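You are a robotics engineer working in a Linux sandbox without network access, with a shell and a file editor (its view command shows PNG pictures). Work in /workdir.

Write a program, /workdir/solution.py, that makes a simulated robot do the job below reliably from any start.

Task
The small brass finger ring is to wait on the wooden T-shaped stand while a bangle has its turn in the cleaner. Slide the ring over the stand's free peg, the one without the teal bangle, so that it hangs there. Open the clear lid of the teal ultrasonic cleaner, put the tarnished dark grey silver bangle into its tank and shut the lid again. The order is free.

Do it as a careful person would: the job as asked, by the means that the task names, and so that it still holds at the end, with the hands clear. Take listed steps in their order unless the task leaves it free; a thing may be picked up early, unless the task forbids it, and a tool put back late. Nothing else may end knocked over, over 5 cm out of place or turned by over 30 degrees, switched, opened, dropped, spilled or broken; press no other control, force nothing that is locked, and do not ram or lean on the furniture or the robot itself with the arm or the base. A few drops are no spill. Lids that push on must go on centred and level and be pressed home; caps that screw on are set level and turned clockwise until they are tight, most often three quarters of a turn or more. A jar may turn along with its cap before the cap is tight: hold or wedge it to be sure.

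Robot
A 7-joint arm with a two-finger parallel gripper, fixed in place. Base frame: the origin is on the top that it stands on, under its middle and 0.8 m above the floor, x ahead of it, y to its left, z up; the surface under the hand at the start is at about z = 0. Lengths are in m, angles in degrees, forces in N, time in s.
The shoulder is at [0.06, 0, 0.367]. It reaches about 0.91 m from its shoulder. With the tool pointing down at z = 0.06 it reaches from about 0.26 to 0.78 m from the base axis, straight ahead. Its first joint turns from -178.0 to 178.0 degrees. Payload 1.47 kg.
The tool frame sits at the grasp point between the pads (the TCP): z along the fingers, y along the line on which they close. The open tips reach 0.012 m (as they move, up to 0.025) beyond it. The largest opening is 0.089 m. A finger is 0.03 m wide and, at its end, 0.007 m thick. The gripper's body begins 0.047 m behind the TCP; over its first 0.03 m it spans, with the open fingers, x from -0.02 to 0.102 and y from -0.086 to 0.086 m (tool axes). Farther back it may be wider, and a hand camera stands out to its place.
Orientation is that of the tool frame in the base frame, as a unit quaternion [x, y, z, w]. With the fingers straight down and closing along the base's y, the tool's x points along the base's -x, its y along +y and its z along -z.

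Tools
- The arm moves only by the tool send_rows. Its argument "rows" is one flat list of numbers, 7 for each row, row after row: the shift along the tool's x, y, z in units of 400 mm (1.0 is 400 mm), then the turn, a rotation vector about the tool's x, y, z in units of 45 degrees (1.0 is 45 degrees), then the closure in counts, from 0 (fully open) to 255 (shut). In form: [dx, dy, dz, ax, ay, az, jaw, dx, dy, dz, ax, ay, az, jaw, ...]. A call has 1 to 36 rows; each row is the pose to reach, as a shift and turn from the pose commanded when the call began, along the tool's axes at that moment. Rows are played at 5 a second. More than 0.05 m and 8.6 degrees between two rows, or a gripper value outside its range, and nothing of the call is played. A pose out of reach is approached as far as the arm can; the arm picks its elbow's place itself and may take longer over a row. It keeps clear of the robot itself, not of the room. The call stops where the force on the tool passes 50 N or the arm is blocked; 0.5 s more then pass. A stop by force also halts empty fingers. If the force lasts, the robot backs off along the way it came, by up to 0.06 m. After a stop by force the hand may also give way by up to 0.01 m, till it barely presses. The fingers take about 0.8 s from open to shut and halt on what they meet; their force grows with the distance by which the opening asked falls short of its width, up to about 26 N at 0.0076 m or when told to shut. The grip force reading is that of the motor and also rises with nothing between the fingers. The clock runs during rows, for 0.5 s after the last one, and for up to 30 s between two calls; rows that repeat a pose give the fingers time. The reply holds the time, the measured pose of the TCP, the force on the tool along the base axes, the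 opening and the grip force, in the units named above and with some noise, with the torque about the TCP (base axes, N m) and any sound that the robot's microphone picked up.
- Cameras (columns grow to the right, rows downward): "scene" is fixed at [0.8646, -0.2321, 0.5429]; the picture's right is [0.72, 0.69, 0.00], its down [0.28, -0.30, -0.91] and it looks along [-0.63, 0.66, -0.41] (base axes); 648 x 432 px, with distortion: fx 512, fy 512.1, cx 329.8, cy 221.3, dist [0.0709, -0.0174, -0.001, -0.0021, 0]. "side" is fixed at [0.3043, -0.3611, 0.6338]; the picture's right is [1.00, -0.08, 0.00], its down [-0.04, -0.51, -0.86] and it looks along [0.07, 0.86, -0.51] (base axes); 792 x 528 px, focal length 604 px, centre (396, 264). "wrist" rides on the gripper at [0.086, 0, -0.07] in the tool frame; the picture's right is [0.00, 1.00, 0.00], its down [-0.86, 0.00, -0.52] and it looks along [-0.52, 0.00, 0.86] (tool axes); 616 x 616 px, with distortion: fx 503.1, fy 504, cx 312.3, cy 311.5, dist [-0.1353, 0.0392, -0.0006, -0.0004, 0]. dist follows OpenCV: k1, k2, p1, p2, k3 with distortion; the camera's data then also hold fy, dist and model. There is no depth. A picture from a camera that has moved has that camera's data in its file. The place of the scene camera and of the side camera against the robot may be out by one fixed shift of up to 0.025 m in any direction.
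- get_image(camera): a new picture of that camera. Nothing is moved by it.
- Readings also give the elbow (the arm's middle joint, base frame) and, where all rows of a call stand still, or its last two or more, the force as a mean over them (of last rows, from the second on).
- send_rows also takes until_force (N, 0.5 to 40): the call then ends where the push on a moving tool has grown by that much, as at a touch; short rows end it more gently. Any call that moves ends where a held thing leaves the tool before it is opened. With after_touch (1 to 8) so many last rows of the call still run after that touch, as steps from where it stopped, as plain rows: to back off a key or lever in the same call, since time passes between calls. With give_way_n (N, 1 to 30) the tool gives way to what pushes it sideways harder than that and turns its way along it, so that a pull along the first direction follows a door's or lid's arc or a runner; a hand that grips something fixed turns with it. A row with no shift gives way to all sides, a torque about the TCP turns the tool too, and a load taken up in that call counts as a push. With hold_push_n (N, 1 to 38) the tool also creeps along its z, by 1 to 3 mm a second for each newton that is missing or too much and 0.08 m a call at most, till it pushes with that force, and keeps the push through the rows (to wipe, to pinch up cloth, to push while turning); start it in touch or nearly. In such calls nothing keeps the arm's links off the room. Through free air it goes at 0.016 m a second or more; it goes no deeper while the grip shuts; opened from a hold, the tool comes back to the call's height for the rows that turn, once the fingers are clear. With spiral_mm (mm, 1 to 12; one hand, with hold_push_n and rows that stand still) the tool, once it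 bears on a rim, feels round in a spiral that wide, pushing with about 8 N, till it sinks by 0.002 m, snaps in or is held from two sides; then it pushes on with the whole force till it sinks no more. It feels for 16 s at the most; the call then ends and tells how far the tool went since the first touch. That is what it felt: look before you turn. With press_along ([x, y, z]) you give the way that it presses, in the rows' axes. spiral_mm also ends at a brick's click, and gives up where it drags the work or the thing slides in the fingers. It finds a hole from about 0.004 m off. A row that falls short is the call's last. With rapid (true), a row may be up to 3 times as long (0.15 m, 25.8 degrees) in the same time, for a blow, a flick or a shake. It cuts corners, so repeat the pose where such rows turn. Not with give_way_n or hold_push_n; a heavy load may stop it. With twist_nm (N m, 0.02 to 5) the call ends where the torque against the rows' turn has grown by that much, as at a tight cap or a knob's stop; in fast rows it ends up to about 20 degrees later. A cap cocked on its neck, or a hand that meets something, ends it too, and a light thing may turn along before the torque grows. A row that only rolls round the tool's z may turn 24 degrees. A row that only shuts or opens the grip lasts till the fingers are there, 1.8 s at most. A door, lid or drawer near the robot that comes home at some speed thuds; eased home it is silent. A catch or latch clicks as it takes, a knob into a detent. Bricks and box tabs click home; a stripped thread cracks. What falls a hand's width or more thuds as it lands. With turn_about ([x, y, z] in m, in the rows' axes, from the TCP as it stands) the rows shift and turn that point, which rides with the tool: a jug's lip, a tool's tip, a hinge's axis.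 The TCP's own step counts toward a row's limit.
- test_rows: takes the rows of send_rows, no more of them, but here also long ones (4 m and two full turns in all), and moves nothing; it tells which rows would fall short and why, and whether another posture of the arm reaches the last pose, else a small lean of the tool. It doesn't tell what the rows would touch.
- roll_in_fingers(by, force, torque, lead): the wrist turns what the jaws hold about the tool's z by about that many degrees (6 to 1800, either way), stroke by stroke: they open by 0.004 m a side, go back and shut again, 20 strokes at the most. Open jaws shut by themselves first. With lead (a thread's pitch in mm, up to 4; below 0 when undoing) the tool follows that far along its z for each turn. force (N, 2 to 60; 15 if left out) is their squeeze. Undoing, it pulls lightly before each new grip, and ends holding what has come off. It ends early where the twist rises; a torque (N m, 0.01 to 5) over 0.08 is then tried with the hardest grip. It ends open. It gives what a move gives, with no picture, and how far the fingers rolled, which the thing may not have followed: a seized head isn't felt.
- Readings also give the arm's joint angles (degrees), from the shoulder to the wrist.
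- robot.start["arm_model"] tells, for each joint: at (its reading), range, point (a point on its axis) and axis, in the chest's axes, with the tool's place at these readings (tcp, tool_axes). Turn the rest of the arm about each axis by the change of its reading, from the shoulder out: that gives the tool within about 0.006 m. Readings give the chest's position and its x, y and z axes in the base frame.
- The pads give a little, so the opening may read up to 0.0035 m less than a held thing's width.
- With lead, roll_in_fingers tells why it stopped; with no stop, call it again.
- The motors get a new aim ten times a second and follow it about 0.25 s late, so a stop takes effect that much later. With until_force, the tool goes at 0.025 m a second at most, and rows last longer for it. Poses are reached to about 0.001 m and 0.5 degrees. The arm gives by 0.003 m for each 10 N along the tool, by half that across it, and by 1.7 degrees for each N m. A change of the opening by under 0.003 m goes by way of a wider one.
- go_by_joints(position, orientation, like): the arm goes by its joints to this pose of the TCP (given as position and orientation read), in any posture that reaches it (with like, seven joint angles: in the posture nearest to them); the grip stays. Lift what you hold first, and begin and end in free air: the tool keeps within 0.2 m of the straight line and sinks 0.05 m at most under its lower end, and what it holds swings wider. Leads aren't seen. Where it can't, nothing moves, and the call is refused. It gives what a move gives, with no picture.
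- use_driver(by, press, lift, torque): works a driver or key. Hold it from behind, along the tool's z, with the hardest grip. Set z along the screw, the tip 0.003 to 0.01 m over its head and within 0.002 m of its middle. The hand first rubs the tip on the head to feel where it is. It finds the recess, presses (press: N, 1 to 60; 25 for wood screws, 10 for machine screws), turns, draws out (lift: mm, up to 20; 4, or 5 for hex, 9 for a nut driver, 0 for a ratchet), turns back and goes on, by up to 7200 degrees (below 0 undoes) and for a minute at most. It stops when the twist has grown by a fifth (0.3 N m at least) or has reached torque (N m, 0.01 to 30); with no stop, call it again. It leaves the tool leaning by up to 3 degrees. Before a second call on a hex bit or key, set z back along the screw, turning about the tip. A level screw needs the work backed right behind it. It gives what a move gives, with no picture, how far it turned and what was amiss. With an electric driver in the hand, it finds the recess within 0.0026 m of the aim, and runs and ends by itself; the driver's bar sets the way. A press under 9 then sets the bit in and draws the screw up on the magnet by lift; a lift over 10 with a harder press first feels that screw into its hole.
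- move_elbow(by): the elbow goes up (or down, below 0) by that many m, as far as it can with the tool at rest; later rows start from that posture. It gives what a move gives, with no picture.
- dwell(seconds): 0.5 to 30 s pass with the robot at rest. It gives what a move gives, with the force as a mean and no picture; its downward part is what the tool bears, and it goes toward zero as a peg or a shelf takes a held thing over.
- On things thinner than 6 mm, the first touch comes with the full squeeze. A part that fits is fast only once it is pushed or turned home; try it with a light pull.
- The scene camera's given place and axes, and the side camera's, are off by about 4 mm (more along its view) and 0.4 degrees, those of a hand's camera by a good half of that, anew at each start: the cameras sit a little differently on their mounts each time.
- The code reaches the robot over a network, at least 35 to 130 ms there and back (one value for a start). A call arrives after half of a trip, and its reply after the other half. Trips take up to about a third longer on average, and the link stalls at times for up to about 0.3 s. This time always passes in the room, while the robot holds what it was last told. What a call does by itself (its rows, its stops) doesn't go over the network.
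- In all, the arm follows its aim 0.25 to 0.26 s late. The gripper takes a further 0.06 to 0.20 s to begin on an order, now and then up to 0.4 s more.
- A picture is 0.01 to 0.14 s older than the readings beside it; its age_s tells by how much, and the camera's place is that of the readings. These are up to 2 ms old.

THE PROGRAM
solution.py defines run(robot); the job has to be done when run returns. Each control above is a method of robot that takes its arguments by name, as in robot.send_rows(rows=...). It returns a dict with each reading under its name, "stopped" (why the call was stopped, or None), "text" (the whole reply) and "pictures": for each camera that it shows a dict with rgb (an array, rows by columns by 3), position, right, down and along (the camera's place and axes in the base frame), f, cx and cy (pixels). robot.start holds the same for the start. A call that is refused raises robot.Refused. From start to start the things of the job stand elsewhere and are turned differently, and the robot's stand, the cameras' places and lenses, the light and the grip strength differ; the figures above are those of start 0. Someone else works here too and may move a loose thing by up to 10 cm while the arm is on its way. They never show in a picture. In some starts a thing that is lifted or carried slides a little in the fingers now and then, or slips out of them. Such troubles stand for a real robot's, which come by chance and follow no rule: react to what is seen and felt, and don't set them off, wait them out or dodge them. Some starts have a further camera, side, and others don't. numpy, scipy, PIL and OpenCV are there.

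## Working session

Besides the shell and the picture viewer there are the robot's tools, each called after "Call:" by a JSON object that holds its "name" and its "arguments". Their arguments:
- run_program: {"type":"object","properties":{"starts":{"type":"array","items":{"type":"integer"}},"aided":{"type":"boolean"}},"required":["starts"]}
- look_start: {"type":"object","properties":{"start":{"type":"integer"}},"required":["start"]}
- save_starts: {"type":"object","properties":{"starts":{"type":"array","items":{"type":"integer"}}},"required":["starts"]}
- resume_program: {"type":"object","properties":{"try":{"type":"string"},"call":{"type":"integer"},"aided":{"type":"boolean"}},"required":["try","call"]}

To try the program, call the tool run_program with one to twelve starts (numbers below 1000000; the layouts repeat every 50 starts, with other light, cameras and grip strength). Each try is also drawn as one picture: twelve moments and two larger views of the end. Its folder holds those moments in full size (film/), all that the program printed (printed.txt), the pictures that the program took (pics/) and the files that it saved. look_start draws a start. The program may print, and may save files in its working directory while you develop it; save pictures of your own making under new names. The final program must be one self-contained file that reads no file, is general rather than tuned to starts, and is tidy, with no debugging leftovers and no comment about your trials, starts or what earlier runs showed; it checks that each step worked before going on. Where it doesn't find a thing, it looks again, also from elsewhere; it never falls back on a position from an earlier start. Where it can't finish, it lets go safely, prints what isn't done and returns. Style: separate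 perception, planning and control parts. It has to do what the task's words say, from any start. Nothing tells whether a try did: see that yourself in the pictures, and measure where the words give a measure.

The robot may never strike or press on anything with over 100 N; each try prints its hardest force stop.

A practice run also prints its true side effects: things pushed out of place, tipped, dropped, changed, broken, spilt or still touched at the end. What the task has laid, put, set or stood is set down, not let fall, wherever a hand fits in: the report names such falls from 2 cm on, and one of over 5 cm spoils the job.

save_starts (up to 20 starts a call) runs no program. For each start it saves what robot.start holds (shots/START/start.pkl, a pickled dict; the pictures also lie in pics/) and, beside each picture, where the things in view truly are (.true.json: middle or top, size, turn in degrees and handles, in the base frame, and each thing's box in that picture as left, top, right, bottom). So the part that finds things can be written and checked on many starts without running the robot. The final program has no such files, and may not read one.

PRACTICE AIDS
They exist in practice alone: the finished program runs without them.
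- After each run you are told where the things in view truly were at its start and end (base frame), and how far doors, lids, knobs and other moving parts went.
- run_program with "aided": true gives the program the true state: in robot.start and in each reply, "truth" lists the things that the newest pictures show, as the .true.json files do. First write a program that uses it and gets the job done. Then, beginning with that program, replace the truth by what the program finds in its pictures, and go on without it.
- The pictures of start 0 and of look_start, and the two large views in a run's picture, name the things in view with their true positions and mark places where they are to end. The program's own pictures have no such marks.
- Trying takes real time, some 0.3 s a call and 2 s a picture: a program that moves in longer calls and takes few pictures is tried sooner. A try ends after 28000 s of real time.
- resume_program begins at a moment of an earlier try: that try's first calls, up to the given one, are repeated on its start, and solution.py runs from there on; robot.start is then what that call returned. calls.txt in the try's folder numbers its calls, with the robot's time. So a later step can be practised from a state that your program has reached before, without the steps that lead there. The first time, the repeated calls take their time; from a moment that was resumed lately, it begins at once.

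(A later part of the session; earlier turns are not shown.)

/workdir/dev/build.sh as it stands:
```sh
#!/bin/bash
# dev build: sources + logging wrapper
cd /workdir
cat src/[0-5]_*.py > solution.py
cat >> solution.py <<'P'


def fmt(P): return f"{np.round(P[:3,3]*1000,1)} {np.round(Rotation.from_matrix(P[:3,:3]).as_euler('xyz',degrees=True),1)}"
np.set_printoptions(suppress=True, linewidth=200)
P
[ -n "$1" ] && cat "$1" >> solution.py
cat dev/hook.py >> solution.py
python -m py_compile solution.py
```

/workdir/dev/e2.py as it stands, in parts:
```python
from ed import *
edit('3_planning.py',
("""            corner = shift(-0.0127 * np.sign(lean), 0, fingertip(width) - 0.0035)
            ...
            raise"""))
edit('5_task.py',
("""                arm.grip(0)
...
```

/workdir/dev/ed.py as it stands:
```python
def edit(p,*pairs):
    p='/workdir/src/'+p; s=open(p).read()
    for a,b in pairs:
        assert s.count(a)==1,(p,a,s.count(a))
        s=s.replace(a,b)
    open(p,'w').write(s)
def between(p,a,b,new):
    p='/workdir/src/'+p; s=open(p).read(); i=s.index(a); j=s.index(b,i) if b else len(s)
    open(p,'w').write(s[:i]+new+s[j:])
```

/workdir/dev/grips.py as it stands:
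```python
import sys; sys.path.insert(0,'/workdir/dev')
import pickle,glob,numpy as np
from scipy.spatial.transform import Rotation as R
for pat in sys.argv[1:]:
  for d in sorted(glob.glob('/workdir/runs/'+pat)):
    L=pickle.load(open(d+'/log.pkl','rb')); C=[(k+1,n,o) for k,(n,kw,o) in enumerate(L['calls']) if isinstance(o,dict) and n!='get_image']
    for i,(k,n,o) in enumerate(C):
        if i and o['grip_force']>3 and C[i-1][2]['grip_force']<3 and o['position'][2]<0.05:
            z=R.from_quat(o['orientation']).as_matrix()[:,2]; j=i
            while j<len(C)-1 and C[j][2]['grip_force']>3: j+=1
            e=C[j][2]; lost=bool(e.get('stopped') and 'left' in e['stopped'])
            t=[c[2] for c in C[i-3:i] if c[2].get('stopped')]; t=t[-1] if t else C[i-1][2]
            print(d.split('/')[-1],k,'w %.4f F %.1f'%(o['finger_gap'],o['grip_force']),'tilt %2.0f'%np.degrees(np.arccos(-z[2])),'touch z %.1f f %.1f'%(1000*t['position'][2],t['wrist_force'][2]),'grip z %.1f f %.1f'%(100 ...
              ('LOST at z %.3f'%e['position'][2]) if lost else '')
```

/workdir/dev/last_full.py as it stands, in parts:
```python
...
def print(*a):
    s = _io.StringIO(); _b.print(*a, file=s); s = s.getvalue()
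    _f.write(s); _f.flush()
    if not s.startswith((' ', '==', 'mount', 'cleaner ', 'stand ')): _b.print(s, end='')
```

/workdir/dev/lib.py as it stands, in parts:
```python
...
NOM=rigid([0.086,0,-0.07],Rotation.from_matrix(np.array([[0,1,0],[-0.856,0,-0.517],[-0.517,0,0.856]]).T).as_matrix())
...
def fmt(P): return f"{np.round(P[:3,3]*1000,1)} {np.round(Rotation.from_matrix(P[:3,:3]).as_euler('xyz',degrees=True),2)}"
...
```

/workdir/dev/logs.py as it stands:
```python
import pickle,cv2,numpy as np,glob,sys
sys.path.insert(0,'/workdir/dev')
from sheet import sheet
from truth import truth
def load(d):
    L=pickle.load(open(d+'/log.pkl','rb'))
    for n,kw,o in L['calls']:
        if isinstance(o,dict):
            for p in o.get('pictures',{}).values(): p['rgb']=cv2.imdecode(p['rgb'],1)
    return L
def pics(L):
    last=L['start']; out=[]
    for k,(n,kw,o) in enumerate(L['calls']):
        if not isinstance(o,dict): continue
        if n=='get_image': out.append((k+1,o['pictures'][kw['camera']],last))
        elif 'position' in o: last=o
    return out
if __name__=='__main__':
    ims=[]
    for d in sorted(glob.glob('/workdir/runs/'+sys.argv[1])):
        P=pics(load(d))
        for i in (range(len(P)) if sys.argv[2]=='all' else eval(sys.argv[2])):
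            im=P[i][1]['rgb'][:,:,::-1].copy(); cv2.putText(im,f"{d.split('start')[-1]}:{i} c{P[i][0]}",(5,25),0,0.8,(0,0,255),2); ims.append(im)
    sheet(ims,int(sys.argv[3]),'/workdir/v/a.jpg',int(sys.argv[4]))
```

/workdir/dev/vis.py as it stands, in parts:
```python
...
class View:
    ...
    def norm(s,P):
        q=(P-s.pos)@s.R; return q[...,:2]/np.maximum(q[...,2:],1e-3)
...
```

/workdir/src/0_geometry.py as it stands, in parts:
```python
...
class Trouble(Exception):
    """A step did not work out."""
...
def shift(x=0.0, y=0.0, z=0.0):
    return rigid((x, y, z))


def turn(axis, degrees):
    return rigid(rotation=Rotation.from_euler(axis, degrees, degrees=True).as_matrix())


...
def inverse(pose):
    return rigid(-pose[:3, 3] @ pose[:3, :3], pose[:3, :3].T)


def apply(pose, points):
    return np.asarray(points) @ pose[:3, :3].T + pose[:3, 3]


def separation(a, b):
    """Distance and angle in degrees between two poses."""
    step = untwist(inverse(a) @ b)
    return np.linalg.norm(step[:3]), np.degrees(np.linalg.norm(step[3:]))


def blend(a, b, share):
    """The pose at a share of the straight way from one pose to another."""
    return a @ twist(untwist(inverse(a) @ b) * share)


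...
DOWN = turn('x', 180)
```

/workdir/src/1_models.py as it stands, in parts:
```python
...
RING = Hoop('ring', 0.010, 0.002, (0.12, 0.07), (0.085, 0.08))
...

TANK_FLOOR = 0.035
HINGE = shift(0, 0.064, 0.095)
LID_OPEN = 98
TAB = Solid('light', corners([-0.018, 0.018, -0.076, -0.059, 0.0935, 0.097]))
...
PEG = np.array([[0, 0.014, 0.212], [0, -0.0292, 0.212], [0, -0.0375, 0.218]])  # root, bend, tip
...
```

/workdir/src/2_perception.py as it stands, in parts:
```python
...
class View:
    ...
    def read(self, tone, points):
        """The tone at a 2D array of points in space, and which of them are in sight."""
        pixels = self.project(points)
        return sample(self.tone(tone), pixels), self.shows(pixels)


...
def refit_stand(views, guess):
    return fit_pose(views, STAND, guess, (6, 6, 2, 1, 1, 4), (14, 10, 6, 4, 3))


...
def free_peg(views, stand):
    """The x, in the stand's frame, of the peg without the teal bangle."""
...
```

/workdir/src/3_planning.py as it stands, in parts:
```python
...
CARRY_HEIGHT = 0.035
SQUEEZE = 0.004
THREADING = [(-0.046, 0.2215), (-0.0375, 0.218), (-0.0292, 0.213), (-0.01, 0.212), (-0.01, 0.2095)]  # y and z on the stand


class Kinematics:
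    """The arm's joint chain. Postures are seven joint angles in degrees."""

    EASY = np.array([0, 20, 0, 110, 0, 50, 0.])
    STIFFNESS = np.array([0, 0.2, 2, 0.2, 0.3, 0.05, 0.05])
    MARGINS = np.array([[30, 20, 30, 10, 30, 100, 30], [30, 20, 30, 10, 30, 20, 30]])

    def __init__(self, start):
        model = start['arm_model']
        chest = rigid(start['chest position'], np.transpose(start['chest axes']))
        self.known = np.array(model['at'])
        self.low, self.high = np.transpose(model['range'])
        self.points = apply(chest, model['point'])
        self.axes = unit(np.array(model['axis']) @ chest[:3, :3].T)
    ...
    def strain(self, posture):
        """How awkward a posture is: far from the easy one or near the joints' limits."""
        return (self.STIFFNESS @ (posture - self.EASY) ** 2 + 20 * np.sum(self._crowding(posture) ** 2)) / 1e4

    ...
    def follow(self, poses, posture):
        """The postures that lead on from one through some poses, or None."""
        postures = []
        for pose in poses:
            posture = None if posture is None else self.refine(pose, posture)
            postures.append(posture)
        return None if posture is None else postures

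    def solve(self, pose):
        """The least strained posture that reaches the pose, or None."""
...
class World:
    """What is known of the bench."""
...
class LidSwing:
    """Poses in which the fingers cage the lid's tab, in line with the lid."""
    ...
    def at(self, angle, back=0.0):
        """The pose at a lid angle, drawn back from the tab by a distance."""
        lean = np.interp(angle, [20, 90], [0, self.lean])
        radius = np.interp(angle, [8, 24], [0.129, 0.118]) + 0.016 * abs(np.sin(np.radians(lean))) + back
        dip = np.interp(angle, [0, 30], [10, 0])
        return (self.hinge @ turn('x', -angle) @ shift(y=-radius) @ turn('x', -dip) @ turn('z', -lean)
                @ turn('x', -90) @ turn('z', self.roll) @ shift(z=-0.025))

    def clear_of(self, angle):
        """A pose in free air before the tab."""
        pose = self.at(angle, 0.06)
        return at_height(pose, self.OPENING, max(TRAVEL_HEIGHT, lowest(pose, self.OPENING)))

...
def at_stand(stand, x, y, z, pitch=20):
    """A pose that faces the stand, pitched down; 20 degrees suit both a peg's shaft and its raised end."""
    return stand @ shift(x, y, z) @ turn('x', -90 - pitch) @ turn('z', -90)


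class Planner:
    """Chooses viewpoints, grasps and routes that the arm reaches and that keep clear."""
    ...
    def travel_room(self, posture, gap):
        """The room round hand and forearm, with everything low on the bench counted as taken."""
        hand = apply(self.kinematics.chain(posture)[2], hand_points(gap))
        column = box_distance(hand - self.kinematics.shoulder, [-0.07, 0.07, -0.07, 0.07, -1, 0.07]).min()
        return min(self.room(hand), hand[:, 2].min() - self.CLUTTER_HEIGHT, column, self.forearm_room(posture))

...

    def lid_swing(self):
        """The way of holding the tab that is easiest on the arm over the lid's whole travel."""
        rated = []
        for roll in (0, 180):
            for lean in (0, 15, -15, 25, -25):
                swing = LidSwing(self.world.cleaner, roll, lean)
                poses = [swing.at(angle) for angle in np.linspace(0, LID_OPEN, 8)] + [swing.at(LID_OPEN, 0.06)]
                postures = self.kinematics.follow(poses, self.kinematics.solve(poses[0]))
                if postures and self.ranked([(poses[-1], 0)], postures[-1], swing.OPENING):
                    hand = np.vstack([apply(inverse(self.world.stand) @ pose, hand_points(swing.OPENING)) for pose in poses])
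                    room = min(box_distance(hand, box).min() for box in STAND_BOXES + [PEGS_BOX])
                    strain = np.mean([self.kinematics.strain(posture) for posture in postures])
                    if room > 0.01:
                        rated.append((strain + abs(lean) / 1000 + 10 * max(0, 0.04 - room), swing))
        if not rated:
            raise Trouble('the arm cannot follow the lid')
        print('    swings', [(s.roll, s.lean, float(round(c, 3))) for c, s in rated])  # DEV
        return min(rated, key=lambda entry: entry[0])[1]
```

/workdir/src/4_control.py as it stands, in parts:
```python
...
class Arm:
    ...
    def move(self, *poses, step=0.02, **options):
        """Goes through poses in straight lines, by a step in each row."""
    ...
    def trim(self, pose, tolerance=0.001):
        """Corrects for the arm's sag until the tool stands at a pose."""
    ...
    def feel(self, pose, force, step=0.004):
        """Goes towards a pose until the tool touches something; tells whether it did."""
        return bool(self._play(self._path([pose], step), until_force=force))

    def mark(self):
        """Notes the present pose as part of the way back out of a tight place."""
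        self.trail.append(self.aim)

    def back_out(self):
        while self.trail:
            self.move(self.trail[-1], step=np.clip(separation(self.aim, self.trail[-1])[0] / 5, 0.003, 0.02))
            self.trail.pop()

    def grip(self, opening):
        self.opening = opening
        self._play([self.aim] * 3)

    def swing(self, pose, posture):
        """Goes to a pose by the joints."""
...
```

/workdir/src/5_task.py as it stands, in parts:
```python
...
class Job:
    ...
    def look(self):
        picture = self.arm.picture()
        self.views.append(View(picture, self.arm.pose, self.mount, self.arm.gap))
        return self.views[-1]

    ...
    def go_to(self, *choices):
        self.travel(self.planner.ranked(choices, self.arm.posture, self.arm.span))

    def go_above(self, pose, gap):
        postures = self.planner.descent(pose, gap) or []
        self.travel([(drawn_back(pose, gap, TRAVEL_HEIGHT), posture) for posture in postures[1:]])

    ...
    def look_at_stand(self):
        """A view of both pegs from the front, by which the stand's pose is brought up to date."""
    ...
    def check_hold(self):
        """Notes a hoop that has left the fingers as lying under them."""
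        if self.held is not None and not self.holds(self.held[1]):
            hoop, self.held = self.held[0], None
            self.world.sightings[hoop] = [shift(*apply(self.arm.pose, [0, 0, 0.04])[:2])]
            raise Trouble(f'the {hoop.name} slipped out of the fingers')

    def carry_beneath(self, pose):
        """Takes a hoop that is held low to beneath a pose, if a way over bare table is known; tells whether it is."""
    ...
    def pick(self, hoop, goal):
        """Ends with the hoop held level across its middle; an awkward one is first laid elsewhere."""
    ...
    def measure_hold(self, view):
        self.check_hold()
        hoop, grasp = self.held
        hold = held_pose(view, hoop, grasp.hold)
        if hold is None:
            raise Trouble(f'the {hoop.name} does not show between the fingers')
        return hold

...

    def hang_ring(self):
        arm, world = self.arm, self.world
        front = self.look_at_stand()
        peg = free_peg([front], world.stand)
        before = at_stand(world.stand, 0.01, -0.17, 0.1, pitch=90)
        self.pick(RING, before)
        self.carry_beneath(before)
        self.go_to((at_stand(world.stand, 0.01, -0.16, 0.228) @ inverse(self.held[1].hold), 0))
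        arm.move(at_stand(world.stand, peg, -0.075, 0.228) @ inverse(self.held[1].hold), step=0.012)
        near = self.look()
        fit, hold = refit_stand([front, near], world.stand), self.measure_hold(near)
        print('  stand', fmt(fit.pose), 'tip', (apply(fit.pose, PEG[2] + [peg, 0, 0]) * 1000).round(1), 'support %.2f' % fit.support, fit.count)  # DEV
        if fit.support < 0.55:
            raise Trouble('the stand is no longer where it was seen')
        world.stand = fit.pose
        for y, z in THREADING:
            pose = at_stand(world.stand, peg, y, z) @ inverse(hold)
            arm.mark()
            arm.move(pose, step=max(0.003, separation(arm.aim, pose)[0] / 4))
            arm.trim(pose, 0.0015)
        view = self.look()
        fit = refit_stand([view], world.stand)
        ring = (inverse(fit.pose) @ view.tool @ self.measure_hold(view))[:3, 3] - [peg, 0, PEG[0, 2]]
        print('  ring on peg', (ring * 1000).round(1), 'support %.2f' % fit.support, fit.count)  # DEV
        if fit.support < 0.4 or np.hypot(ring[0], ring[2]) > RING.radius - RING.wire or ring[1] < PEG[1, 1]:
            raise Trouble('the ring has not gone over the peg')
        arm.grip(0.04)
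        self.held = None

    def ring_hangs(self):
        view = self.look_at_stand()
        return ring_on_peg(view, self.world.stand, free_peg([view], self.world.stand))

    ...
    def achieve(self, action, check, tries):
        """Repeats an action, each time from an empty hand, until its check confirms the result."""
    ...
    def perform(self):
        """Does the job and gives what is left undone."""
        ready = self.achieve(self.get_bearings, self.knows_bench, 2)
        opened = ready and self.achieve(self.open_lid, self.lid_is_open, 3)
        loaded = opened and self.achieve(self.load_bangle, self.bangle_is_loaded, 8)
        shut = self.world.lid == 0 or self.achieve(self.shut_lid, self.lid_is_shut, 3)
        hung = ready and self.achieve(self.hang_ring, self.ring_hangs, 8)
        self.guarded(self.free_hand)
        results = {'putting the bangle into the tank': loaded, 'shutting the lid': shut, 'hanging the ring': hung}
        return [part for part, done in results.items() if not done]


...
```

```bash
cd /workdir && python dev/grips.py "019*" | head -70; grep -h "held" runs/019_*/dev.txt | head -80
```

```text
019_start1 51 w 0.0672 F 10.3 tilt  0 touch z 15.8 f 0.2 grip z 19.6 f 2.5 LOST at z 0.143
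019_start1 153 w 0.0244 F 12.8 tilt  0 touch z 24.7 f 0.8 grip z 25.2 f 0.1 LOST at z 0.044
019_start1 186 w 0.0234 F 13.8 tilt  0 touch z 25.0 f -0.6 grip z 25.1 f 0.2 LOST at z 0.228
019_start1 221 w 0.0235 F 10.8 tilt 50 touch z 27.4 f 0.3 grip z 27.7 f 0.3 LOST at z 0.179
019_start10 63 w 0.0675 F 11.0 tilt  0 touch z 15.7 f 0.7 grip z 19.6 f 2.4 LOST at z 0.052
019_start10 90 w 0.0674 F 8.8 tilt  0 touch z 15.7 f -0.9 grip z 19.6 f 3.2 
019_start10 161 w 0.0238 F 11.7 tilt  0 touch z 25.1 f 1.3 grip z 25.1 f 0.6 LOST at z 0.180
019_start10 221 w 0.0243 F 12.2 tilt  0 touch z 24.7 f 0.3 grip z 25.5 f -0.1 LOST at z 0.060
019_start10 260 w 0.0241 F 11.5 tilt  1 touch z 25.2 f 0.4 grip z 25.6 f 2.6 LOST at z 0.062
019_start10 290 w 0.0237 F 10.9 tilt  1 touch z 25.1 f 1.1 grip z 25.6 f 3.3 LOST at z 0.237
019_start13 52 w 0.0673 F 6.4 tilt  0 touch z 15.6 f 0.4 grip z 19.6 f 4.7 
019_start13 121 w 0.0235 F 9.2 tilt  0 touch z 24.8 f -0.7 grip z 25.4 f 0.0 
019_start14 52 w 0.0676 F 11.0 tilt  0 touch z 15.7 f 0.6 grip z 19.5 f 3.5 
019_start14 118 w 0.0239 F 10.8 tilt nan touch z 24.9 f 1.4 grip z 25.2 f -0.5 
019_start15 89 w 0.0675 F 12.9 tilt  0 touch z 16.0 f 0.9 grip z 19.5 f 2.5 LOST at z 0.055
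019_start15 117 w 0.0677 F 12.6 tilt  0 touch z 15.8 f 1.6 grip z 19.4 f 2.3 LOST at z 0.070
019_start15 195 w 0.0239 F 15.7 tilt  0 touch z 24.9 f 0.8 grip z 25.5 f -0.2 LOST at z 0.176
019_start15 256 w 0.0239 F 15.5 tilt nan touch z 24.8 f 1.3 grip z 25.2 f 2.7 
019_start16 54 w 0.0667 F 6.3 tilt  0 touch z 15.8 f 1.6 grip z 19.6 f 3.6 
019_start16 121 w 0.0239 F 10.3 tilt  0 touch z 24.9 f 0.9 grip z 25.3 f 0.9 
019_start17 54 w 0.0677 F 10.5 tilt  0 touch z 15.9 f 0.1 grip z 19.6 f 3.0 
019_start17 119 w 0.0238 F 13.2 tilt  0 touch z 24.8 f 0.0 grip z 25.3 f -0.2 
019_start18 54 w 0.0680 F 10.5 tilt  0 touch z 15.9 f 1.3 grip z 19.1 f 3.7 LOST at z 0.144
019_start18 83 w 0.0681 F 10.9 tilt  0 touch z 15.8 f 0.3 grip z 19.3 f 3.4 
019_start18 152 w 0.0236 F 11.6 tilt  0 touch z 25.0 f 0.2 grip z 25.3 f 1.8 LOST at z 0.041
019_start18 183 w 0.0238 F 10.8 tilt nan touch z 24.9 f 0.8 grip z 25.2 f 0.9 
019_start19 56 w 0.0678 F 8.7 tilt  0 touch z 15.8 f -0.5 grip z 19.4 f 2.5 
019_start19 130 w 0.0234 F 8.9 tilt nan touch z 24.8 f 1.2 grip z 25.2 f 0.2 
019_start20 60 w 0.0676 F 15.7 tilt  0 touch z 15.9 f 1.4 grip z 19.8 f 3.0 
019_start20 131 w 0.0240 F 13.5 tilt nan touch z 24.9 f 0.5 grip z 25.4 f 2.3 LOST at z 0.061
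019_start20 166 w 0.0235 F 13.0 tilt  0 touch z 24.9 f -0.5 grip z 25.2 f -0.5 
019_start22 60 w 0.0678 F 10.1 tilt nan touch z 16.0 f 0.9 grip z 19.3 f 3.4 LOST at z 0.159
019_start22 167 w 0.0677 F 9.5 tilt nan touch z 15.8 f -0.1 grip z 19.4 f 2.8 
019_start22 237 w 0.0239 F 9.8 tilt  0 touch z 24.7 f 0.2 grip z 25.2 f 1.1 
019_start24 57 w 0.0675 F 13.6 tilt  0 touch z 15.8 f 0.4 grip z 19.5 f 3.3 
019_start24 128 w 0.0241 F 14.1 tilt  0 touch z 25.0 f 0.3 grip z 25.4 f 0.9 
    held bangle [-0.1 -0.  18.9] [0.3 1.1 0. ] support 0.53 88 gap 0.0672
   [stop] 58 send_rows stopped in row 5: the held thing left the tool; the commanded pose is now the measured one
load_bangle: stopped in row 5: the held thing left the tool; the commanded pose is now the measured one
    held bangle [ 0.6 -0.  11.6] [-0.   1.2 -0. ] support 0.90 77 gap 0.0667
    held bangle [ 0.2  0.1 12. ] [0.2 1.  0. ] support 0.63 79 gap 0.0667
   [stop] 154 send_rows stopped in row 4: the held thing left the tool; the commanded pose is now the measured one
hang_ring: stopped in row 4: the held thing left the tool; the commanded pose is now the measured one
   [stop] 190 go_by_joints the held thing left the tool; the commanded pose is now the measured one
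hang_ring: the held thing left the tool; the commanded pose is now the measured one
   [stop] 228 go_by_joints the held thing left the tool; the commanded pose is now the measured one
hang_ring: the held thing left the tool; the commanded pose is now the measured one
   [stop] 64 send_rows stopped in row 6: the held thing left the tool; the commanded pose is now the measured one
load_bangle: stopped in row 6: the held thing left the tool; the commanded pose is now the measured one
    held bangle [ 0.6 -0.  17.2] [-0.   0.4 -0. ] support 0.81 84 gap 0.0674
    held bangle [ 0.3  0.  17.7] [ 0.1 -0.1 -0. ] support 0.59 85 gap 0.0674
   [stop] 164 go_by_joints the held thing left the tool; the commanded pose is now the measured one
hang_ring: the held thing left the tool; the commanded pose is now the measured one
   [stop] 223 send_rows stopped in row 18: the held thing left the tool; the commanded pose is now the measured one
hang_ring: stopped in row 18: the held thing left the tool; the commanded pose is now the measured one
   [stop] 261 send_rows stopped in row 6: the held thing left the tool; the commanded pose is now the measured one
hang_ring: stopped in row 6: the held thing left the tool; the commanded pose is now the measured one
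   [stop] 296 send_rows stopped in row 5: the held thing left the tool; the commanded pose is now the measured one
hang_ring: stopped in row 5: the held thing left the tool; the commanded pose is now the measured one
    held bangle [-1.1  0.  17.9] [ 0.1 -0.3 -0. ] support 0.60 86 gap 0.0673
    held bangle [-0.9 -0.  17.8] [ 0.  -0.4 -0. ] support 0.74 85 gap 0.0673
    held ring [-0.9  0.  24.1] [ 0.  -1.2 -0. ] support 0.98 83 gap 0.0235
    held ring [-0.7 -0.  23.9] [ 0.  -1.2 -0. ] support 0.88 83 gap 0.0235
    held bangle [ 0.4 -0.  18.2] [0.3 0.2 0. ] support 0.50 88 gap 0.0676
    held bangle [ 0.7  0.1 17.8] [0.3 0.2 0. ] support 0.67 88 gap 0.0676
    held ring [-0.5 -0.1 24.2] [ 0.  -0.3 -0. ] support 0.86 83 gap 0.0239
    held ring [ 0.1 -0.  23.6] [0.1 1.1 0. ] support 0.72 83 gap 0.0239
   [stop] 91 send_rows stopped in row 19: the held thing left the tool; the commanded pose is now the measured one
load_bangle: stopped in row 19: the held thing left the tool; the commanded pose is now the measured one
    held bangle [-0.4 -0.  18. ] [ 0.2 -0.2 -0. ] support 0.61 88 gap 0.0677
    held bangle [ 0.1  0.1 17.5] [ 0.1 -0.1 -0. ] support 0.62 85 gap 0.0677
   [stop] 127 send_rows stopped in row 20: the held thing left the tool; the commanded pose is now the measured one
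   [stop] 198 go_by_joints the held thing left the tool; the commanded pose is now the measured one
hang_ring: the held thing left the tool; the commanded pose is now the measured one
    held ring [-0.6  0.1 24.3] [-0.  -0.9  0. ] support 0.82 84 gap 0.0239
    held ring [ 0.5 -0.1 23.1] [ 0.  -0.7 -0. ] support 0.73 83 gap 0.0239
    held bangle [-0.5 -0.  18.3] [ 0.2 -0.3 -0. ] support 0.60 84 gap 0.0667
    held bangle [-0.3  0.  18.1] [ 0.3 -0.3 -0. ] support 0.62 84 gap 0.0667
    held ring [-0.6  0.  24.1] [-0.  -0.5  0. ] support 0.94 83 gap 0.0239
    held ring [-0.4  0.  23.9] [-0.   0.1 -0. ] support 0.89 83 gap 0.0239
    held bangle [-0.2 -0.  18. ] [ 0.1 -0.2 -0. ] support 0.58 88 gap 0.0677
    held bangle [-0.   0.1 17.9] [ 0.2 -0.3 -0. ] support 0.64 87 gap 0.0677
    held ring [-0.   0.1 23.7] [-0.  -0.2  0. ] support 0.96 83 gap 0.0238
    held ring [-0.3  0.1 23.9] [-0.  -0.8  0. ] support 0.86 83 gap 0.0238
    held bangle [-0.5 -0.  17.9] [ 0.4 -0.5 -0. ] support 0.56 88 gap 0.068
   [stop] 59 send_rows stopped in row 5: the held thing left the tool; the commanded pose is now the measured one
load_bangle: stopped in row 5: the held thing left the tool; the commanded pose is now the measured one
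    held bangle [-0.5 -0.  18. ] [ 0.3 -0.4 -0. ] support 0.60 88 gap 0.0681
    held bangle [-0.1  0.1 17.6] [ 0.4 -0.2 -0. ] support 0.67 88 gap 0.0681
   [stop] 153 send_rows stopped in row 4: the held thing left the tool; the commanded pose is now the measured one
hang_ring: stopped in row 4: the held thing left the tool; the commanded pose is now the measured one
    held ring [-0.6  0.  24.1] [ 0.  -1.1 -0. ] support 0.94 84 gap 0.0238
    held ring [-0.5 -0.  23.9] [ 0.  -0.4 -0. ] support 0.88 84 gap 0.0238
    held bangle [-0.3 -0.1 17.8] [0.3 0.6 0. ] support 0.60 88 gap 0.0678
    held bangle [-0.3  0.  18.1] [-0.  -0.8  0. ] support 0.60 88 gap 0.0678
    held ring [-1.8 -0.  24.1] [ 0.  -0.4 -0. ] support 0.98 82 gap 0.0234
    held ring [-0.9  0.  23.2] [0.1 0.6 0. ] support 0.87 82 gap 0.0234
    held bangle [-0.  -0.1 17.5] [0.3 0.5 0. ] support 0.59 86 gap 0.0676
    held bangle [-0.2  0.  17.8] [0.4 0.3 0. ] support 0.69 86 gap 0.0676
   [stop] 133 send_rows stopped in row 12: the held thing left the tool; the commanded pose is now the measured one
hang_ring: stopped in row 12: the held thing left the tool; the commanded pose is now the measured one
    held ring [-0.8  0.  23.8] [ 0.  -0.5 -0. ] support 0.96 82 gap 0.0235
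    held ring [-0.8  0.  23.6] [ 0.  -0.2 -0. ] support 0.85 82 gap 0.0235
    held bangle [-0.2 -0.1 17.7] [0.5 1.1 0. ] support 0.44 86 gap 0.0678
   [stop] 65 send_rows stopped in row 6: the held thing left the tool; the commanded pose is now the measured one
load_bangle: stopped in row 6: the held thing left the tool; the commanded pose is now the measured one
    held bangle [ 1.4  0.4 15.1] [-0.8  1.8 -0. ] support 0.44 84 gap 0.0677
    held bangle [ 2.1  0.3 14.6] [-0.5  1.7 -0. ] support 0.55 84 gap 0.0677
    held ring [-1.1  0.2 23.7] [-0.  -0.1  0. ] support 0.77 84 gap 0.0239
    held ring [-1.1  0.2 23.6] [-0. -0.  0.] support 0.65 84 gap 0.0239
    held bangle [-1.2 -0.1 17.9] [0.4 0.1 0. ] support 0.57 86 gap 0.0675
    held bangle [-1.3  0.  18. ] [ 0.4 -0.2 -0. ] support 0.71 87 gap 0.0675
    held ring [-1.5 -0.  24.1] [ 0.  -0.7 -0. ] support 0.99 84 gap 0.0241
    held ring [-1.1 -0.  23.6] [ 0.  -0.4 -0. ] support 0.86 84 gap 0.0241/workdir/dev/grips.py:13: RuntimeWarning: invalid value encountered in arccos
  print(d.split('/')[-1],k,'w %.4f F %.1f'%(o['finger_gap'],o['grip_force']),'tilt %2.0f'%np.degrees(np.arccos(-z[2])),'touch z %.1f f %.1f'%(1000*t['position'][2],t['wrist_force'][2]),'grip z %.1f f %.1f'%(1000*o['position'][2],o['wrist_force'][2]),
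```

```bash
cd /workdir && cat > dev/t20.py <<'E'
from lib import *
import pickle
for d in ['019_start1','019_start10','019_start17','019_start15','019_start22']:
    L=pickle.load(open('/workdir/runs/'+d+'/log.pkl','rb')); K=Kinematics(L['start'])
    txt=open('/workdir/runs/'+d+'/dev.txt').read()
    import re
    m=re.search(r'  cleaner \[\s*([-\d.]+)\s+([-\d.]+)',txt); c=shift(float(m[1])/1000,float(m[2])/1000); s=c@shift(-0.17,0.08)
    print(d,c[:2,3],K.shoulder,K.low,K.high)
    rim=c@shift(-0.0775,-0.018,0.094)@turn('z',-90)@DOWN@shift(z=-0.012)
    p0=K.solve(rim); print(' rim',p0.round(),round(K.strain(p0),2))
    for roll in (180,0):
        e=at_stand(s,0.052,-0.06,0.225)@turn('z',roll)@shift(z=-0.012)
        q=K.solve(e); print(' roll',roll,q.round(),round(K.strain(q),2))
    e=at_stand(s,0.052,-0.06,0.225)@turn('z',180)@shift(z=-0.012)
    f=K.follow([blend(rim,e,t) for t in np.linspace(0,1,6)],p0)
    for q in f: print('    ',q.round())
E
python dev/t20.py; cat runs/019_start17/dev.txt | grep -n -i "swing\|lid at\|shut_lid\|travel" | head -30
```

```text
019_start1 [0.5603 0.3605] [0.0599 0.0001 0.3671] [-175. -116. -175.   -3. -175.  -95. -175.] [175. 118. 175. 181. 175. 178. 175.]
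 rim [ 41.  33.  -2. 111.   2.  36. 128.] 0.09
 roll 180 [ 23.  17.   2. 132. 101.  60.  32.] 0.32
 roll 0 [  25.   17.    0.  132.  101.   60. -148.] 0.45
     [ 41.  33.  -2. 111.   2.  36. 128.]
     [ 36.  27.   2. 120.  23.  27. 108.]
     [ 34.  22.   3. 124.  53.  26.  80.]
     [ 31.  19.   3. 126.  77.  34.  57.]
     [ 27.  17.   2. 129.  92.  46.  42.]
     [ 23.  17.   2. 132. 101.  60.  32.]
019_start10 [0.5597 0.359 ] [0.06   0.0001 0.3669] [-175. -116. -175.   -3. -175.  -95. -175.] [175. 118. 175. 181. 175. 178. 175.]
 rim [ 41.  33.  -2. 111.   2.  36. 128.] 0.09
 roll 180 [ 23.  17.   2. 133. 101.  60.  32.] 0.32
 roll 0 [  25.   17.    0.  133.  101.   60. -148.] 0.45
     [ 41.  33.  -2. 111.   2.  36. 128.]
     [ 36.  26.   2. 120.  23.  27. 108.]
     [ 34.  22.   3. 124.  53.  26.  80.]
     [ 31.  18.   3. 127.  77.  34.  57.]
     [ 27.  17.   2. 130.  92.  46.  42.]
     [ 23.  17.   2. 133. 101.  60.  32.]
019_start17 [0.5597 0.3598] [0.0602 0.0001 0.3671] [-175. -116. -175.   -3. -175.  -95. -175.] [175. 118. 175. 181. 175. 178. 175.]
 rim [ 41.  33.  -2. 111.   2.  36. 128.] 0.09
 roll 180 [ 23.  17.   2. 132. 101.  60.  32.] 0.32
 roll 0 [  25.   17.    0.  132.  101.   60. -148.] 0.45
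     [ 41.  33.  -2. 111.   2.  36. 128.]
     [ 36.  26.   2. 120.  23.  27. 108.]
     [ 34.  22.   3. 124.  53.  26.  80.]
     [ 31.  19.   3. 127.  77.  34.  57.]
     [ 27.  17.   2. 130.  92.  46.  42.]
     [ 23.  17.   2. 132. 101.  60.  32.]
019_start15 [0.5599 0.3604] [ 0.06   -0.0001  0.367 ] [-175. -116. -175.   -3. -175.  -95. -175.] [175. 118. 175. 181. 175. 178. 175.]
 rim [ 41.  33.  -2. 111.   2.  36. 128.] 0.09
 roll 180 [ 23.  17.   2. 132. 101.  60.  32.] 0.32
 roll 0 [  25.   17.    0.  132.  101.   60. -148.] 0.45
     [ 41.  33.  -2. 111.   2.  36. 128.]
     [ 36.  27.   2. 120.  23.  27. 108.]
     [ 34.  22.   3. 124.  53.  26.  80.]
     [ 31.  19.   3. 127.  77.  34.  57.]
     [ 27.  17.   2. 130.  92.  46.  42.]
     [ 23.  17.   2. 132. 101.  60.  32.]
019_start22 [0.5595 0.3593] [ 0.06   -0.0001  0.3669] [-175. -116. -175.   -3. -175.  -95. -175.] [175. 118. 175. 181. 175. 178. 175.]
 rim [ 41.  33.  -2. 111.   2.  36. 128.] 0.09
 roll 180 [ 23.  17.   2. 132. 101.  60.  32.] 0.32
 roll 0 [  25.   17.    0.  133.  101.   60. -148.] 0.45
     [ 41.  33.  -2. 111.   2.  36. 128.]
     [ 36.  26.   2. 120.  23.  27. 108.]
     [ 34.  22.   3. 124.  53.  26.  80.]
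     [ 31.  19.   3. 127.  77.  34.  57.]
     [ 27.  17.   2. 130.  92.  46.  42.]
     [ 23.  17.   2. 132. 101.  60.  32.]
2:    travel [443.7 103.6 414.4] [180.  -40.2  15. ] [ 15. -44.   0. 157.  -0.  27.   0.] legs 3
4:    travel [444.  101.6 409.8] [179.9 -40.2  14.9] [ 15. -44.   0. 157.  -0.  26.   0.] legs 1
8:    travel [341.8 279.9 409.8] [179.9 -40.2  44.9] [ 45. -44.   0. 157.  -0.  26.   0.] legs 1
12:    travel [558.3 326.  235.9] [ 179.9  -13.2 -101.7] [ 38.  37.  -2.  78.  -8.  74. 141.] legs 3
14:    swings [(0, 0, 0.147), (0, 15, 0.15), (0, 25, 0.169)]
15:    travel [559.7 210.2 186.4] [-100.    0.   -0.] [ -7.  40.   5. 111.  81.  80. -60.] legs 4
18:    lid at 98.2 [ 51.   53.7 -15.3  51.9   6.4  80.8  39.8] [0.2 0.6 1.2]
19:    travel [557.6 325.6 235.8] [ 179.9  -13.2 -101.7] [ 38.  37.  -2.  79.  -8.  74. 141.] legs 2
23:    travel [377.9  94.4 192.8] [179.9 -31.2 -80.1] [ 32.  -3.   0. 147. -35.  55. 138.] legs 2
25:    travel [398.5 -19.7 179.9] [179.8   3.8 -80. ] [ -5.  -9.   0. 154.   6.  36.  70.] legs 2
29:    travel [386.   57.9 155.5] [-180.    0.  -90.] [ 10.  -6.   0. 157.   0.  29. 100.] legs 1
44:    travel [559.8 215.  151.7] [180.    0.  -90.1] [ 24.  28.  -1. 111.   1.  42. 113.] legs 1
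47:    travel [530.1 337.  230.6] [179.9 -31.2  35.6] [ 36.  15.  -0. 130.  -1.   4.   0.] legs 2
50:== shut_lid
51:    swings [(0, 0, 0.148), (0, 15, 0.15), (0, 25, 0.169)]
52:shut_lid: there is no clear way to where the hand has to go
53:    travel [557.7 325.7 235.8] [ 179.9  -13.2 -101.7] [ 38.  37.  -2.  79.  -8.  74. 141.] legs 3
56:    swings [(0, 0, 0.148), (0, 15, 0.15), (0, 25, 0.169)]
57:shut_lid: there is no clear way to where the hand has to go
58:    travel [557.7 325.9 235.7] [ 179.9  -13.2 -101.7] [ 38.  37.  -2.  79.  -8.  74. 141.] legs 1
61:    swings [(0, 0, 0.148), (0, 15, 0.15), (0, 25, 0.169)]
62:shut_lid: there is no clear way to where the hand has to go
63:    travel [557.6 326.  235.7] [ 179.9  -13.2 -101.7] [ 38.  37.  -2.  79.  -8.  74. 141.] legs 1
67:    travel [397.4 310.2 260.3] [-175.9  -70.4   86.4] [  18.    4.    0.  145.   94.   64. -145.] legs 6
70:    travel [286.    5.2 192.8] [179.9 -31.2 100.8] [ -20.  -22.   -2.  164.   30.   59. -143.] legs 2
72:    travel [291.9 -35.4 179.9] [179.8   3.8 -79.2] [-12. -33.   0. 173.   6.  41.  64.] legs 4
76:    travel [278.3  42.  164.6] [180.  -0. 120.] [  12.  -34.   -1.  177.   -1.   37. -108.] legs 3
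90:    travel [406.6 258.7 236.9] [-175.8  -70.1   86.2] [   8.    7.    1.  145.   88.   69. -149.] legs 2
100:    travel [397.  310.8 261.3] [-175.9  -70.    86.3] [  18.    3.    0.  145.   94.   64. -145.] legs 1
```

```bash
cd /workdir && cat > dev/t21.py <<'E'
from lib import *
import pickle,re
d='019_start17'
L=pickle.load(open('/workdir/runs/'+d+'/log.pkl','rb')); K=Kinematics(L['start'])
print(open('/workdir/runs/'+d+'/dev.txt').read()[:1200])
for cx in (0.51,0.56,0.61):
  W=World(); W.cleaner=shift(cx,0.36); W.stand=W.cleaner@shift(-0.17,0.08); W.lid=98.2
  P=Planner(K,W,NOM)
  for lean in (0,15,25):
    sw=LidSwing(W.cleaner,0,lean); pose=sw.clear_of(98.2); g=K.solve(pose)
    print(cx,lean,fmt(pose),None if g is None else (g.round(),P.travel_room(g,0.024)), np.linalg.norm(pose[:3,3]+pose[:3,2]*K.hand_length-K.shoulder),K.span)
E
python dev/t21.py
```

```text
== get_bearings
    travel [443.7 103.6 414.4] [180.  -40.2  15. ] [ 15. -44.   0. 157.  -0.  27.   0.] legs 3
mount [-1.9 -1.  -4.5] [ 0.  -0.1 -0.2] 0.7256637168141593
    travel [444.  101.6 409.8] [179.9 -40.2  14.9] [ 15. -44.   0. 157.  -0.  26.   0.] legs 1
    ring [0.2777 0.0419 0.002 ] strength 1.17 support 1.00 96 [0.101 0.054] mismatch 0.30
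    ring [0.8475 0.3308 0.002 ] strength 0.13 support 0.52 96 [0.062 0.062] mismatch 0.69
    bangle [0.3856 0.0575 0.002 ] strength 0.47 support 0.94 96 [0.027 0.013] mismatch 0.46
    travel [341.8 279.9 409.8] [179.9 -40.2  44.9] [ 45. -44.   0. 157.  -0.  26.   0.] legs 1
cleaner 0.85 [0.85, 0.63] 353
stand 0.95 0.84 369
== open_lid
    travel [558.3 326.  235.9] [ 179.9  -13.2 -101.7] [ 38.  37.  -2.  78.  -8.  74. 141.] legs 3
  cleaner [559.7 359.8  -0.3] [ 0.  0. -0.] support 0.83 319
    swings [(0, 0, 0.147), (0, 15, 0.15), (0, 25, 0.169)]
    travel [559.7 210.2 186.4] [-100.    0.   -0.] [ -7.  40.   5. 111.  81.  80. -60.] legs 4
      trim [-0.1 -0.   1. ] 0.23
      trim [-0.3 -0.6 -0.1] 0.23
    lid at 98.2 [ 51.   53.7 -15.3  51.9   6.4  80.8  39.8] [0.2 0.6 1.2]
    travel [557.6 325.6 235.8] [ 179.9  -13.2 -101.7] 
0.51 0 [510.  453.  295.9] [171.8   0.    0. ] (array([48., 43., -1., 60., -5., 83., 48.]), np.float64(0.03616292907963528)) 0.6859184469126591 0.7247963111162732
0.51 15 [503.5 453.4 299.2] [171.51 -14.84   2.19] (array([ 53.,  31.,  -2.,  81., -17.,  65.,  57.]), np.float64(0.03542853613251465)) 0.6400829545779623 0.7247963111162732
0.51 25 [499.4 453.6 300.3] [170.97 -24.73   3.81] (array([ 56.,  26.,  -3.,  91., -28.,  57.,  66.]), np.float64(0.036678934966129756)) 0.6096543883378159 0.7247963111162732
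0.56 0 [560.  453.  295.9] [171.8   0.    0. ] None 0.7196972389936441 0.7247963111162732
0.56 15 [553.5 453.4 299.2] [171.51 -14.84   2.19] (array([ 49.,  39.,  -2.,  69., -16.,  69.,  52.]), np.float64(0.0354298773099663)) 0.670933183114283 0.7247963111162732
0.56 25 [549.4 453.6 300.3] [170.97 -24.73   3.81] (array([ 52.,  32.,  -3.,  82., -27.,  58.,  61.]), np.float64(0.036680478179558135)) 0.6384915523943897 0.7247963111162732
0.61 0 [610.  453.  295.9] [171.8   0.    0. ] None 0.7552775091415568 0.7247963111162732
0.61 15 [603.5 453.4 299.2] [171.51 -14.84   2.19] (array([ 46.,  50.,  -2.,  51., -15.,  75.,  47.]), np.float64(0.035437880762714175)) 0.7039861388312089 0.7247963111162732
0.61 25 [599.4 453.6 300.3] [170.97 -24.73   3.81] (array([ 49.,  40.,  -3.,  70., -25.,  60.,  55.]), np.float64(0.036682942581634764)) 0.6698241946499386 0.7247963111162732
```

```bash
cd /workdir && rm -rf src_v2 && cp -r src src_v2 && cat > /tmp/e.py <<'E'
import sys; sys.path.insert(0,'/workdir/dev')
from ed import *
edit('1_models.py',
("TANK_FLOOR = 0.035\n","TANK_FLOOR = 0.035\nRIM_SPOT = np.array([0.0775, -0.018, 0.092])  # on the flat top of a side wall\n"))
edit('3_planning.py',
("SQUEEZE = 0.004\n","SQUEEZE = 0.004\nDEEP_HOLD = 0.013\n"),
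("THREADING = [(-0.046, 0.2215), (-0.0375, 0.218), (-0.0292, 0.213), (-0.01, 0.212), (-0.01, 0.2095)]",
 "THREADING = [(-0.046, 0.2215), (-0.0375, 0.218), (-0.0292, 0.213), (-0.014, 0.212), (-0.014, 0.2095)]"),
("+ [swing.at(LID_OPEN, 0.06)]","+ [swing.clear_of(LID_OPEN + 5)]"),
("    def lid_swing(self):",'''    def rim_rest(self):
        """The ring's pose on the tank's rim nearest to the stand, as held with the camera away from the lid."""
        side = np.sign(apply(inverse(self.world.cleaner), self.world.stand[:3, 3])[0])
        return self.world.cleaner @ shift(*RIM_SPOT * [side, 1, 1]) @ shift(z=RING.wire) @ turn('z', -90) @ DOWN, side

    def lid_swing(self):'''))
between('5_task.py',"    def hang_ring(self):","    def ring_hangs",'''    def take_ring_deeply(self):
        """Takes the ring and rests it on the tank's rim for a deeper hold than the table allows."""
        arm = self.arm
        rest, side = self.planner.rim_rest()
        outwards = self.world.cleaner[:3, 0] * side
        before = shift(*0.08 * outwards) @ rest
        self.pick(RING, before)
        grasp = self.held[1]
        if not self.carry_beneath(before @ inverse(grasp.hold)):
            self.go_above(rest @ inverse(grasp.hold), grasp.opening)
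        else:
            arm.move(shift(*0.05 * outwards + [0, 0, 0.012]) @ rest @ inverse(grasp.hold), shift(z=0.012) @ rest @ inverse(grasp.hold), step=0.03)
        pose = rest @ inverse(grasp.hold)
        arm.move(shift(z=0.008) @ pose, step=0.03)
        arm.trim(shift(z=0.008) @ pose)
        arm.mark()
        touched = arm.feel(shift(z=-0.004) @ pose, 2, step=0.002)
        print('    rim touch', touched, (1000 * (arm.pose - pose)[:3, 3]).round(1), arm.gap, arm.squeeze)  # DEV
        self.check_hold()
        self.look()  # DEV
        arm.grip(RING.width + 0.004)
        self.look()  # DEV
        arm.feel(shift(z=-DEEP_HOLD) @ pose, 4)
        print('    rim deep', (1000 * (arm.pose - pose)[:3, 3]).round(1))  # DEV
        self.look()  # DEV
        arm.grip(RING.width - SQUEEZE)
        self.held = RING, grasp._replace(hold=inverse(arm.pose) @ rest)
        arm.back_out()
        self.check_hold()

    def hang_ring(self):
        arm, world = self.arm, self.world
        front = self.look_at_stand()
        peg = free_peg([front], world.stand)
        self.take_ring_deeply()
        self.go_to((at_stand(world.stand, peg, -0.085, 0.228) @ turn('z', 180) @ inverse(self.held[1].hold), 0))
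        near = self.look()
        fit, hold = refit_stand([front, near], world.stand), self.measure_hold(near)
        print('  stand', fmt(fit.pose), 'tip', (apply(fit.pose, PEG[2] + [peg, 0, 0]) * 1000).round(1), 'support %.2f' % fit.support, fit.count)  # DEV
        if fit.support < 0.55:
            raise Trouble('the stand is no longer where it was seen')
        world.stand = fit.pose
        for y, z in THREADING:
            pose = at_stand(world.stand, peg, y, z) @ turn('z', 180) @ inverse(hold)
            arm.mark()
            arm.move(pose, step=max(0.003, separation(arm.aim, pose)[0] / 4))
            arm.trim(pose, 0.0015)
        view = self.look()
        fit = refit_stand([view], world.stand)
        ring = (inverse(fit.pose) @ view.tool @ self.measure_hold(view))[:3, 3] - [peg, 0, PEG[0, 2]]
        print('  ring on peg', (ring * 1000).round(1), 'support %.2f' % fit.support, fit.count)  # DEV
        if fit.support < 0.4 or np.hypot(ring[0], ring[2]) > RING.radius - RING.wire or ring[1] < PEG[1, 1]:
            raise Trouble('the ring has not gone over the peg')
        arm.grip(RING.width + 0.008)
        self.held = None

''')
edit('5_task.py',
("        loaded = opened and self.achieve(self.load_bangle, self.bangle_is_loaded, 8)\n",
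 "        hung = opened and self.achieve(self.hang_ring, self.ring_hangs, 2)\n        loaded = opened and self.achieve(self.load_bangle, self.bangle_is_loaded, 8)\n"),
("        hung = ready and self.achieve(self.hang_ring, self.ring_hangs, 8)\n",""))
E
python /tmp/e.py && dev/build.sh && echo ok
```

```text
ok
```

Call:
{"name": "run_program", "arguments": {"starts": [23]}}

```text
start 23: the program ran to its end; ended at 37 s after 29 calls; force stops 0; side effects: none; picture: runs/020_start23/film.png
truly, at the start (base frame, m): grimy brass ring middle [0.548, 0.115, 0.002], turned -68.0 degrees; right peg of the stand top [0.497, 0.43, 0.215], turned 0.0 degrees; cleaner's lid middle [0.61, 0.358, 0.095], turned to -0.0 degrees (shut 0.0, open 100.0); grimy silver bangle middle [0.754, 0.082, 0.002], turned 129.0 degrees; cleaner's tank top [0.61, 0.36, 0.035], turned 0.0 degrees; enamelled bangle middle [0.393, 0.444, 0.191], turned 0.0 degrees; display stand middle [0.443, 0.44, 0.114], turned 0.0 degrees; spiral bead earring middle [0.249, 0.392, 0.006], turned 0.0 degrees; amber resin bead middle [0.294, 0.436, 0.012], turned 0.0 degrees; spiral bead middle [0.261, 0.394, 0.006], turned -3.0 degrees; pliers handle middle [0.266, 0.447, 0.01], turned to -0.0 degrees (shut 0.0, open 26.0); engraved barrel bead middle [0.214, 0.356, 0.006], turned -65.0 degrees; abalone shell middle [0.204, 0.457, 0.008], turned 0.0 degrees; brooch needle middle [0.22, 0.383, 0.002], turned to -0.0 degrees (shut 0.0, open 120.0); threaded crystal bead middle [0.246, 0.359, 0.003], turned to 0.0 degrees (shut -149.0, open 171.0); ground-open cowrie shell middle [0.291, 0.404, 0.005], turned -96.0 degrees
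truly, at the end (base frame, m): grimy brass ring middle [0.548, 0.115, 0.002], turned -68.0 degrees; right peg of the stand top [0.497, 0.43, 0.215], turned 0.0 degrees; cleaner's lid middle [0.61, 0.358, 0.095], turned to -0.0 degrees (shut 0.0, open 100.0); grimy silver bangle middle [0.754, 0.082, 0.002], turned 129.0 degrees; cleaner's tank top [0.61, 0.36, 0.035], turned 0.0 degrees; ultrasonic cleaner middle [0.61, 0.341, 0.046], turned 0.0 degrees; cleaner's start key middle [0.65, 0.28, 0.035], slid to -0.0 (shut 0.0, open 0.002); cleaner's time key middle [0.57, 0.28, 0.035], slid to -0.0 (shut 0.0, open 0.002); enamelled bangle middle [0.393, 0.444, 0.191], turned 0.0 degrees; display stand middle [0.443, 0.44, 0.114], turned 0.0 degrees; UV lamp middle [0.825, 0.38, 0.036], turned 0.0 degrees; ultrasonic cleaner cord middle [0.612, 0.519, 0.011]; UV lamp's start key middle [0.865, 0.35, 0.073], slid to -0.0 (shut 0.0, open 0.002); UV lamp's drawer middle [0.825, 0.355, 0.018], slid to 0.0 (shut 0.0, open 0.085); ultrasonic cleaner plug middle [0.62, 0.598, 0.08], turned 0.0 degrees; resin bezel pendant middle [0.76, 0.163, 0.002], turned 0.0 degrees
truly, parts that move: cleaner's lid turns from 0 (shut) to 100 (open) degrees: -0 at the start, -0 to -0 on the way, -0 at the end; pliers handle turns from 0 (shut) to 26 (open) degrees: -0 at the start, -0 to -0 on the way, -0 at the end; brooch needle turns from 0 (shut) to 120 (open) degrees: -0 at the start, -0 to -0 on the way, -0 at the end; threaded crystal bead turns from -149 (shut) to 171 (open) degrees: 0 at the start, 0 to 0 on the way, 0 at the end; threaded glass bead turns from -152 (shut) to 168 (open) degrees: -0 at the start, -0 to -0 on the way, -0 at the end; earring hook turns from -100 (shut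) to 100 (open) degrees: -0 at the start, -0 to -0 on the way, -0 at the end; cleaner's time key slides from 0 (shut) to 2 (open) mm: -0 at the start, -0 to -0 on the way, -0 at the end; cleaner's start key slides from 0 (shut) to 2 (open) mm: -0 at the start, -0 to -0 on the way, -0 at the end
open_lid: the arm cannot follow the lid
open_lid: the arm cannot follow the lid
open_lid: the arm cannot follow the lid
Not done: putting the bangle into the tank, hanging the ring
```

```bash
cd /workdir && cat > /tmp/e.py <<'E'
import sys; sys.path.insert(0,'/workdir/dev')
from ed import *
edit('3_planning.py',
("+ [swing.clear_of(LID_OPEN + 5)]","+ [swing.clear_of(max(LID_OPEN + 1, self.world.lid))]"),
("    MARGINS = np.array([[30, 20, 30, 10, 30, 100, 30], [30, 20, 30, 10, 30, 20, 30]])","    MARGINS = np.array([[30, 20, 30, 45, 30, 100, 30], [30, 20, 30, 10, 30, 20, 30]])"))
E
python /tmp/e.py && cat > dev/t21.py <<'E'
from lib import *
import pickle,re
L=pickle.load(open('/workdir/runs/019_start17/log.pkl','rb')); K=Kinematics(L['start'])
for cx in (0.508,0.512,0.558,0.562,0.608,0.612):
  W=World(); W.cleaner=shift(cx,0.361); W.stand=W.cleaner@shift(-0.17,0.08)
  P=Planner(K,W,NOM)
  for W.lid in (0,99.5): P.lid_swing()
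E
python dev/t21.py; dev/build.sh
```

```text
    swings [(0, 0, 0.141), (0, 15, 0.16), (0, 25, 0.185)]
    swings [(0, 0, 0.142), (0, 15, 0.161), (0, 25, 0.185)]
    swings [(0, 0, 0.141), (0, 15, 0.159), (0, 25, 0.184)]
    swings [(0, 0, 0.142), (0, 15, 0.16), (0, 25, 0.184)]
    swings [(0, 15, 0.151), (0, 25, 0.17)]
    swings [(0, 15, 0.151), (0, 25, 0.17)]
    swings [(0, 15, 0.15), (0, 25, 0.169)]
    swings [(0, 15, 0.151), (0, 25, 0.169)]
    swings [(0, 15, 0.152), (0, 25, 0.162)]
    swings [(0, 15, 0.153), (0, 25, 0.162)]
    swings [(0, 15, 0.153), (0, 25, 0.162)]
    swings [(0, 15, 0.154), (0, 25, 0.162)]
```

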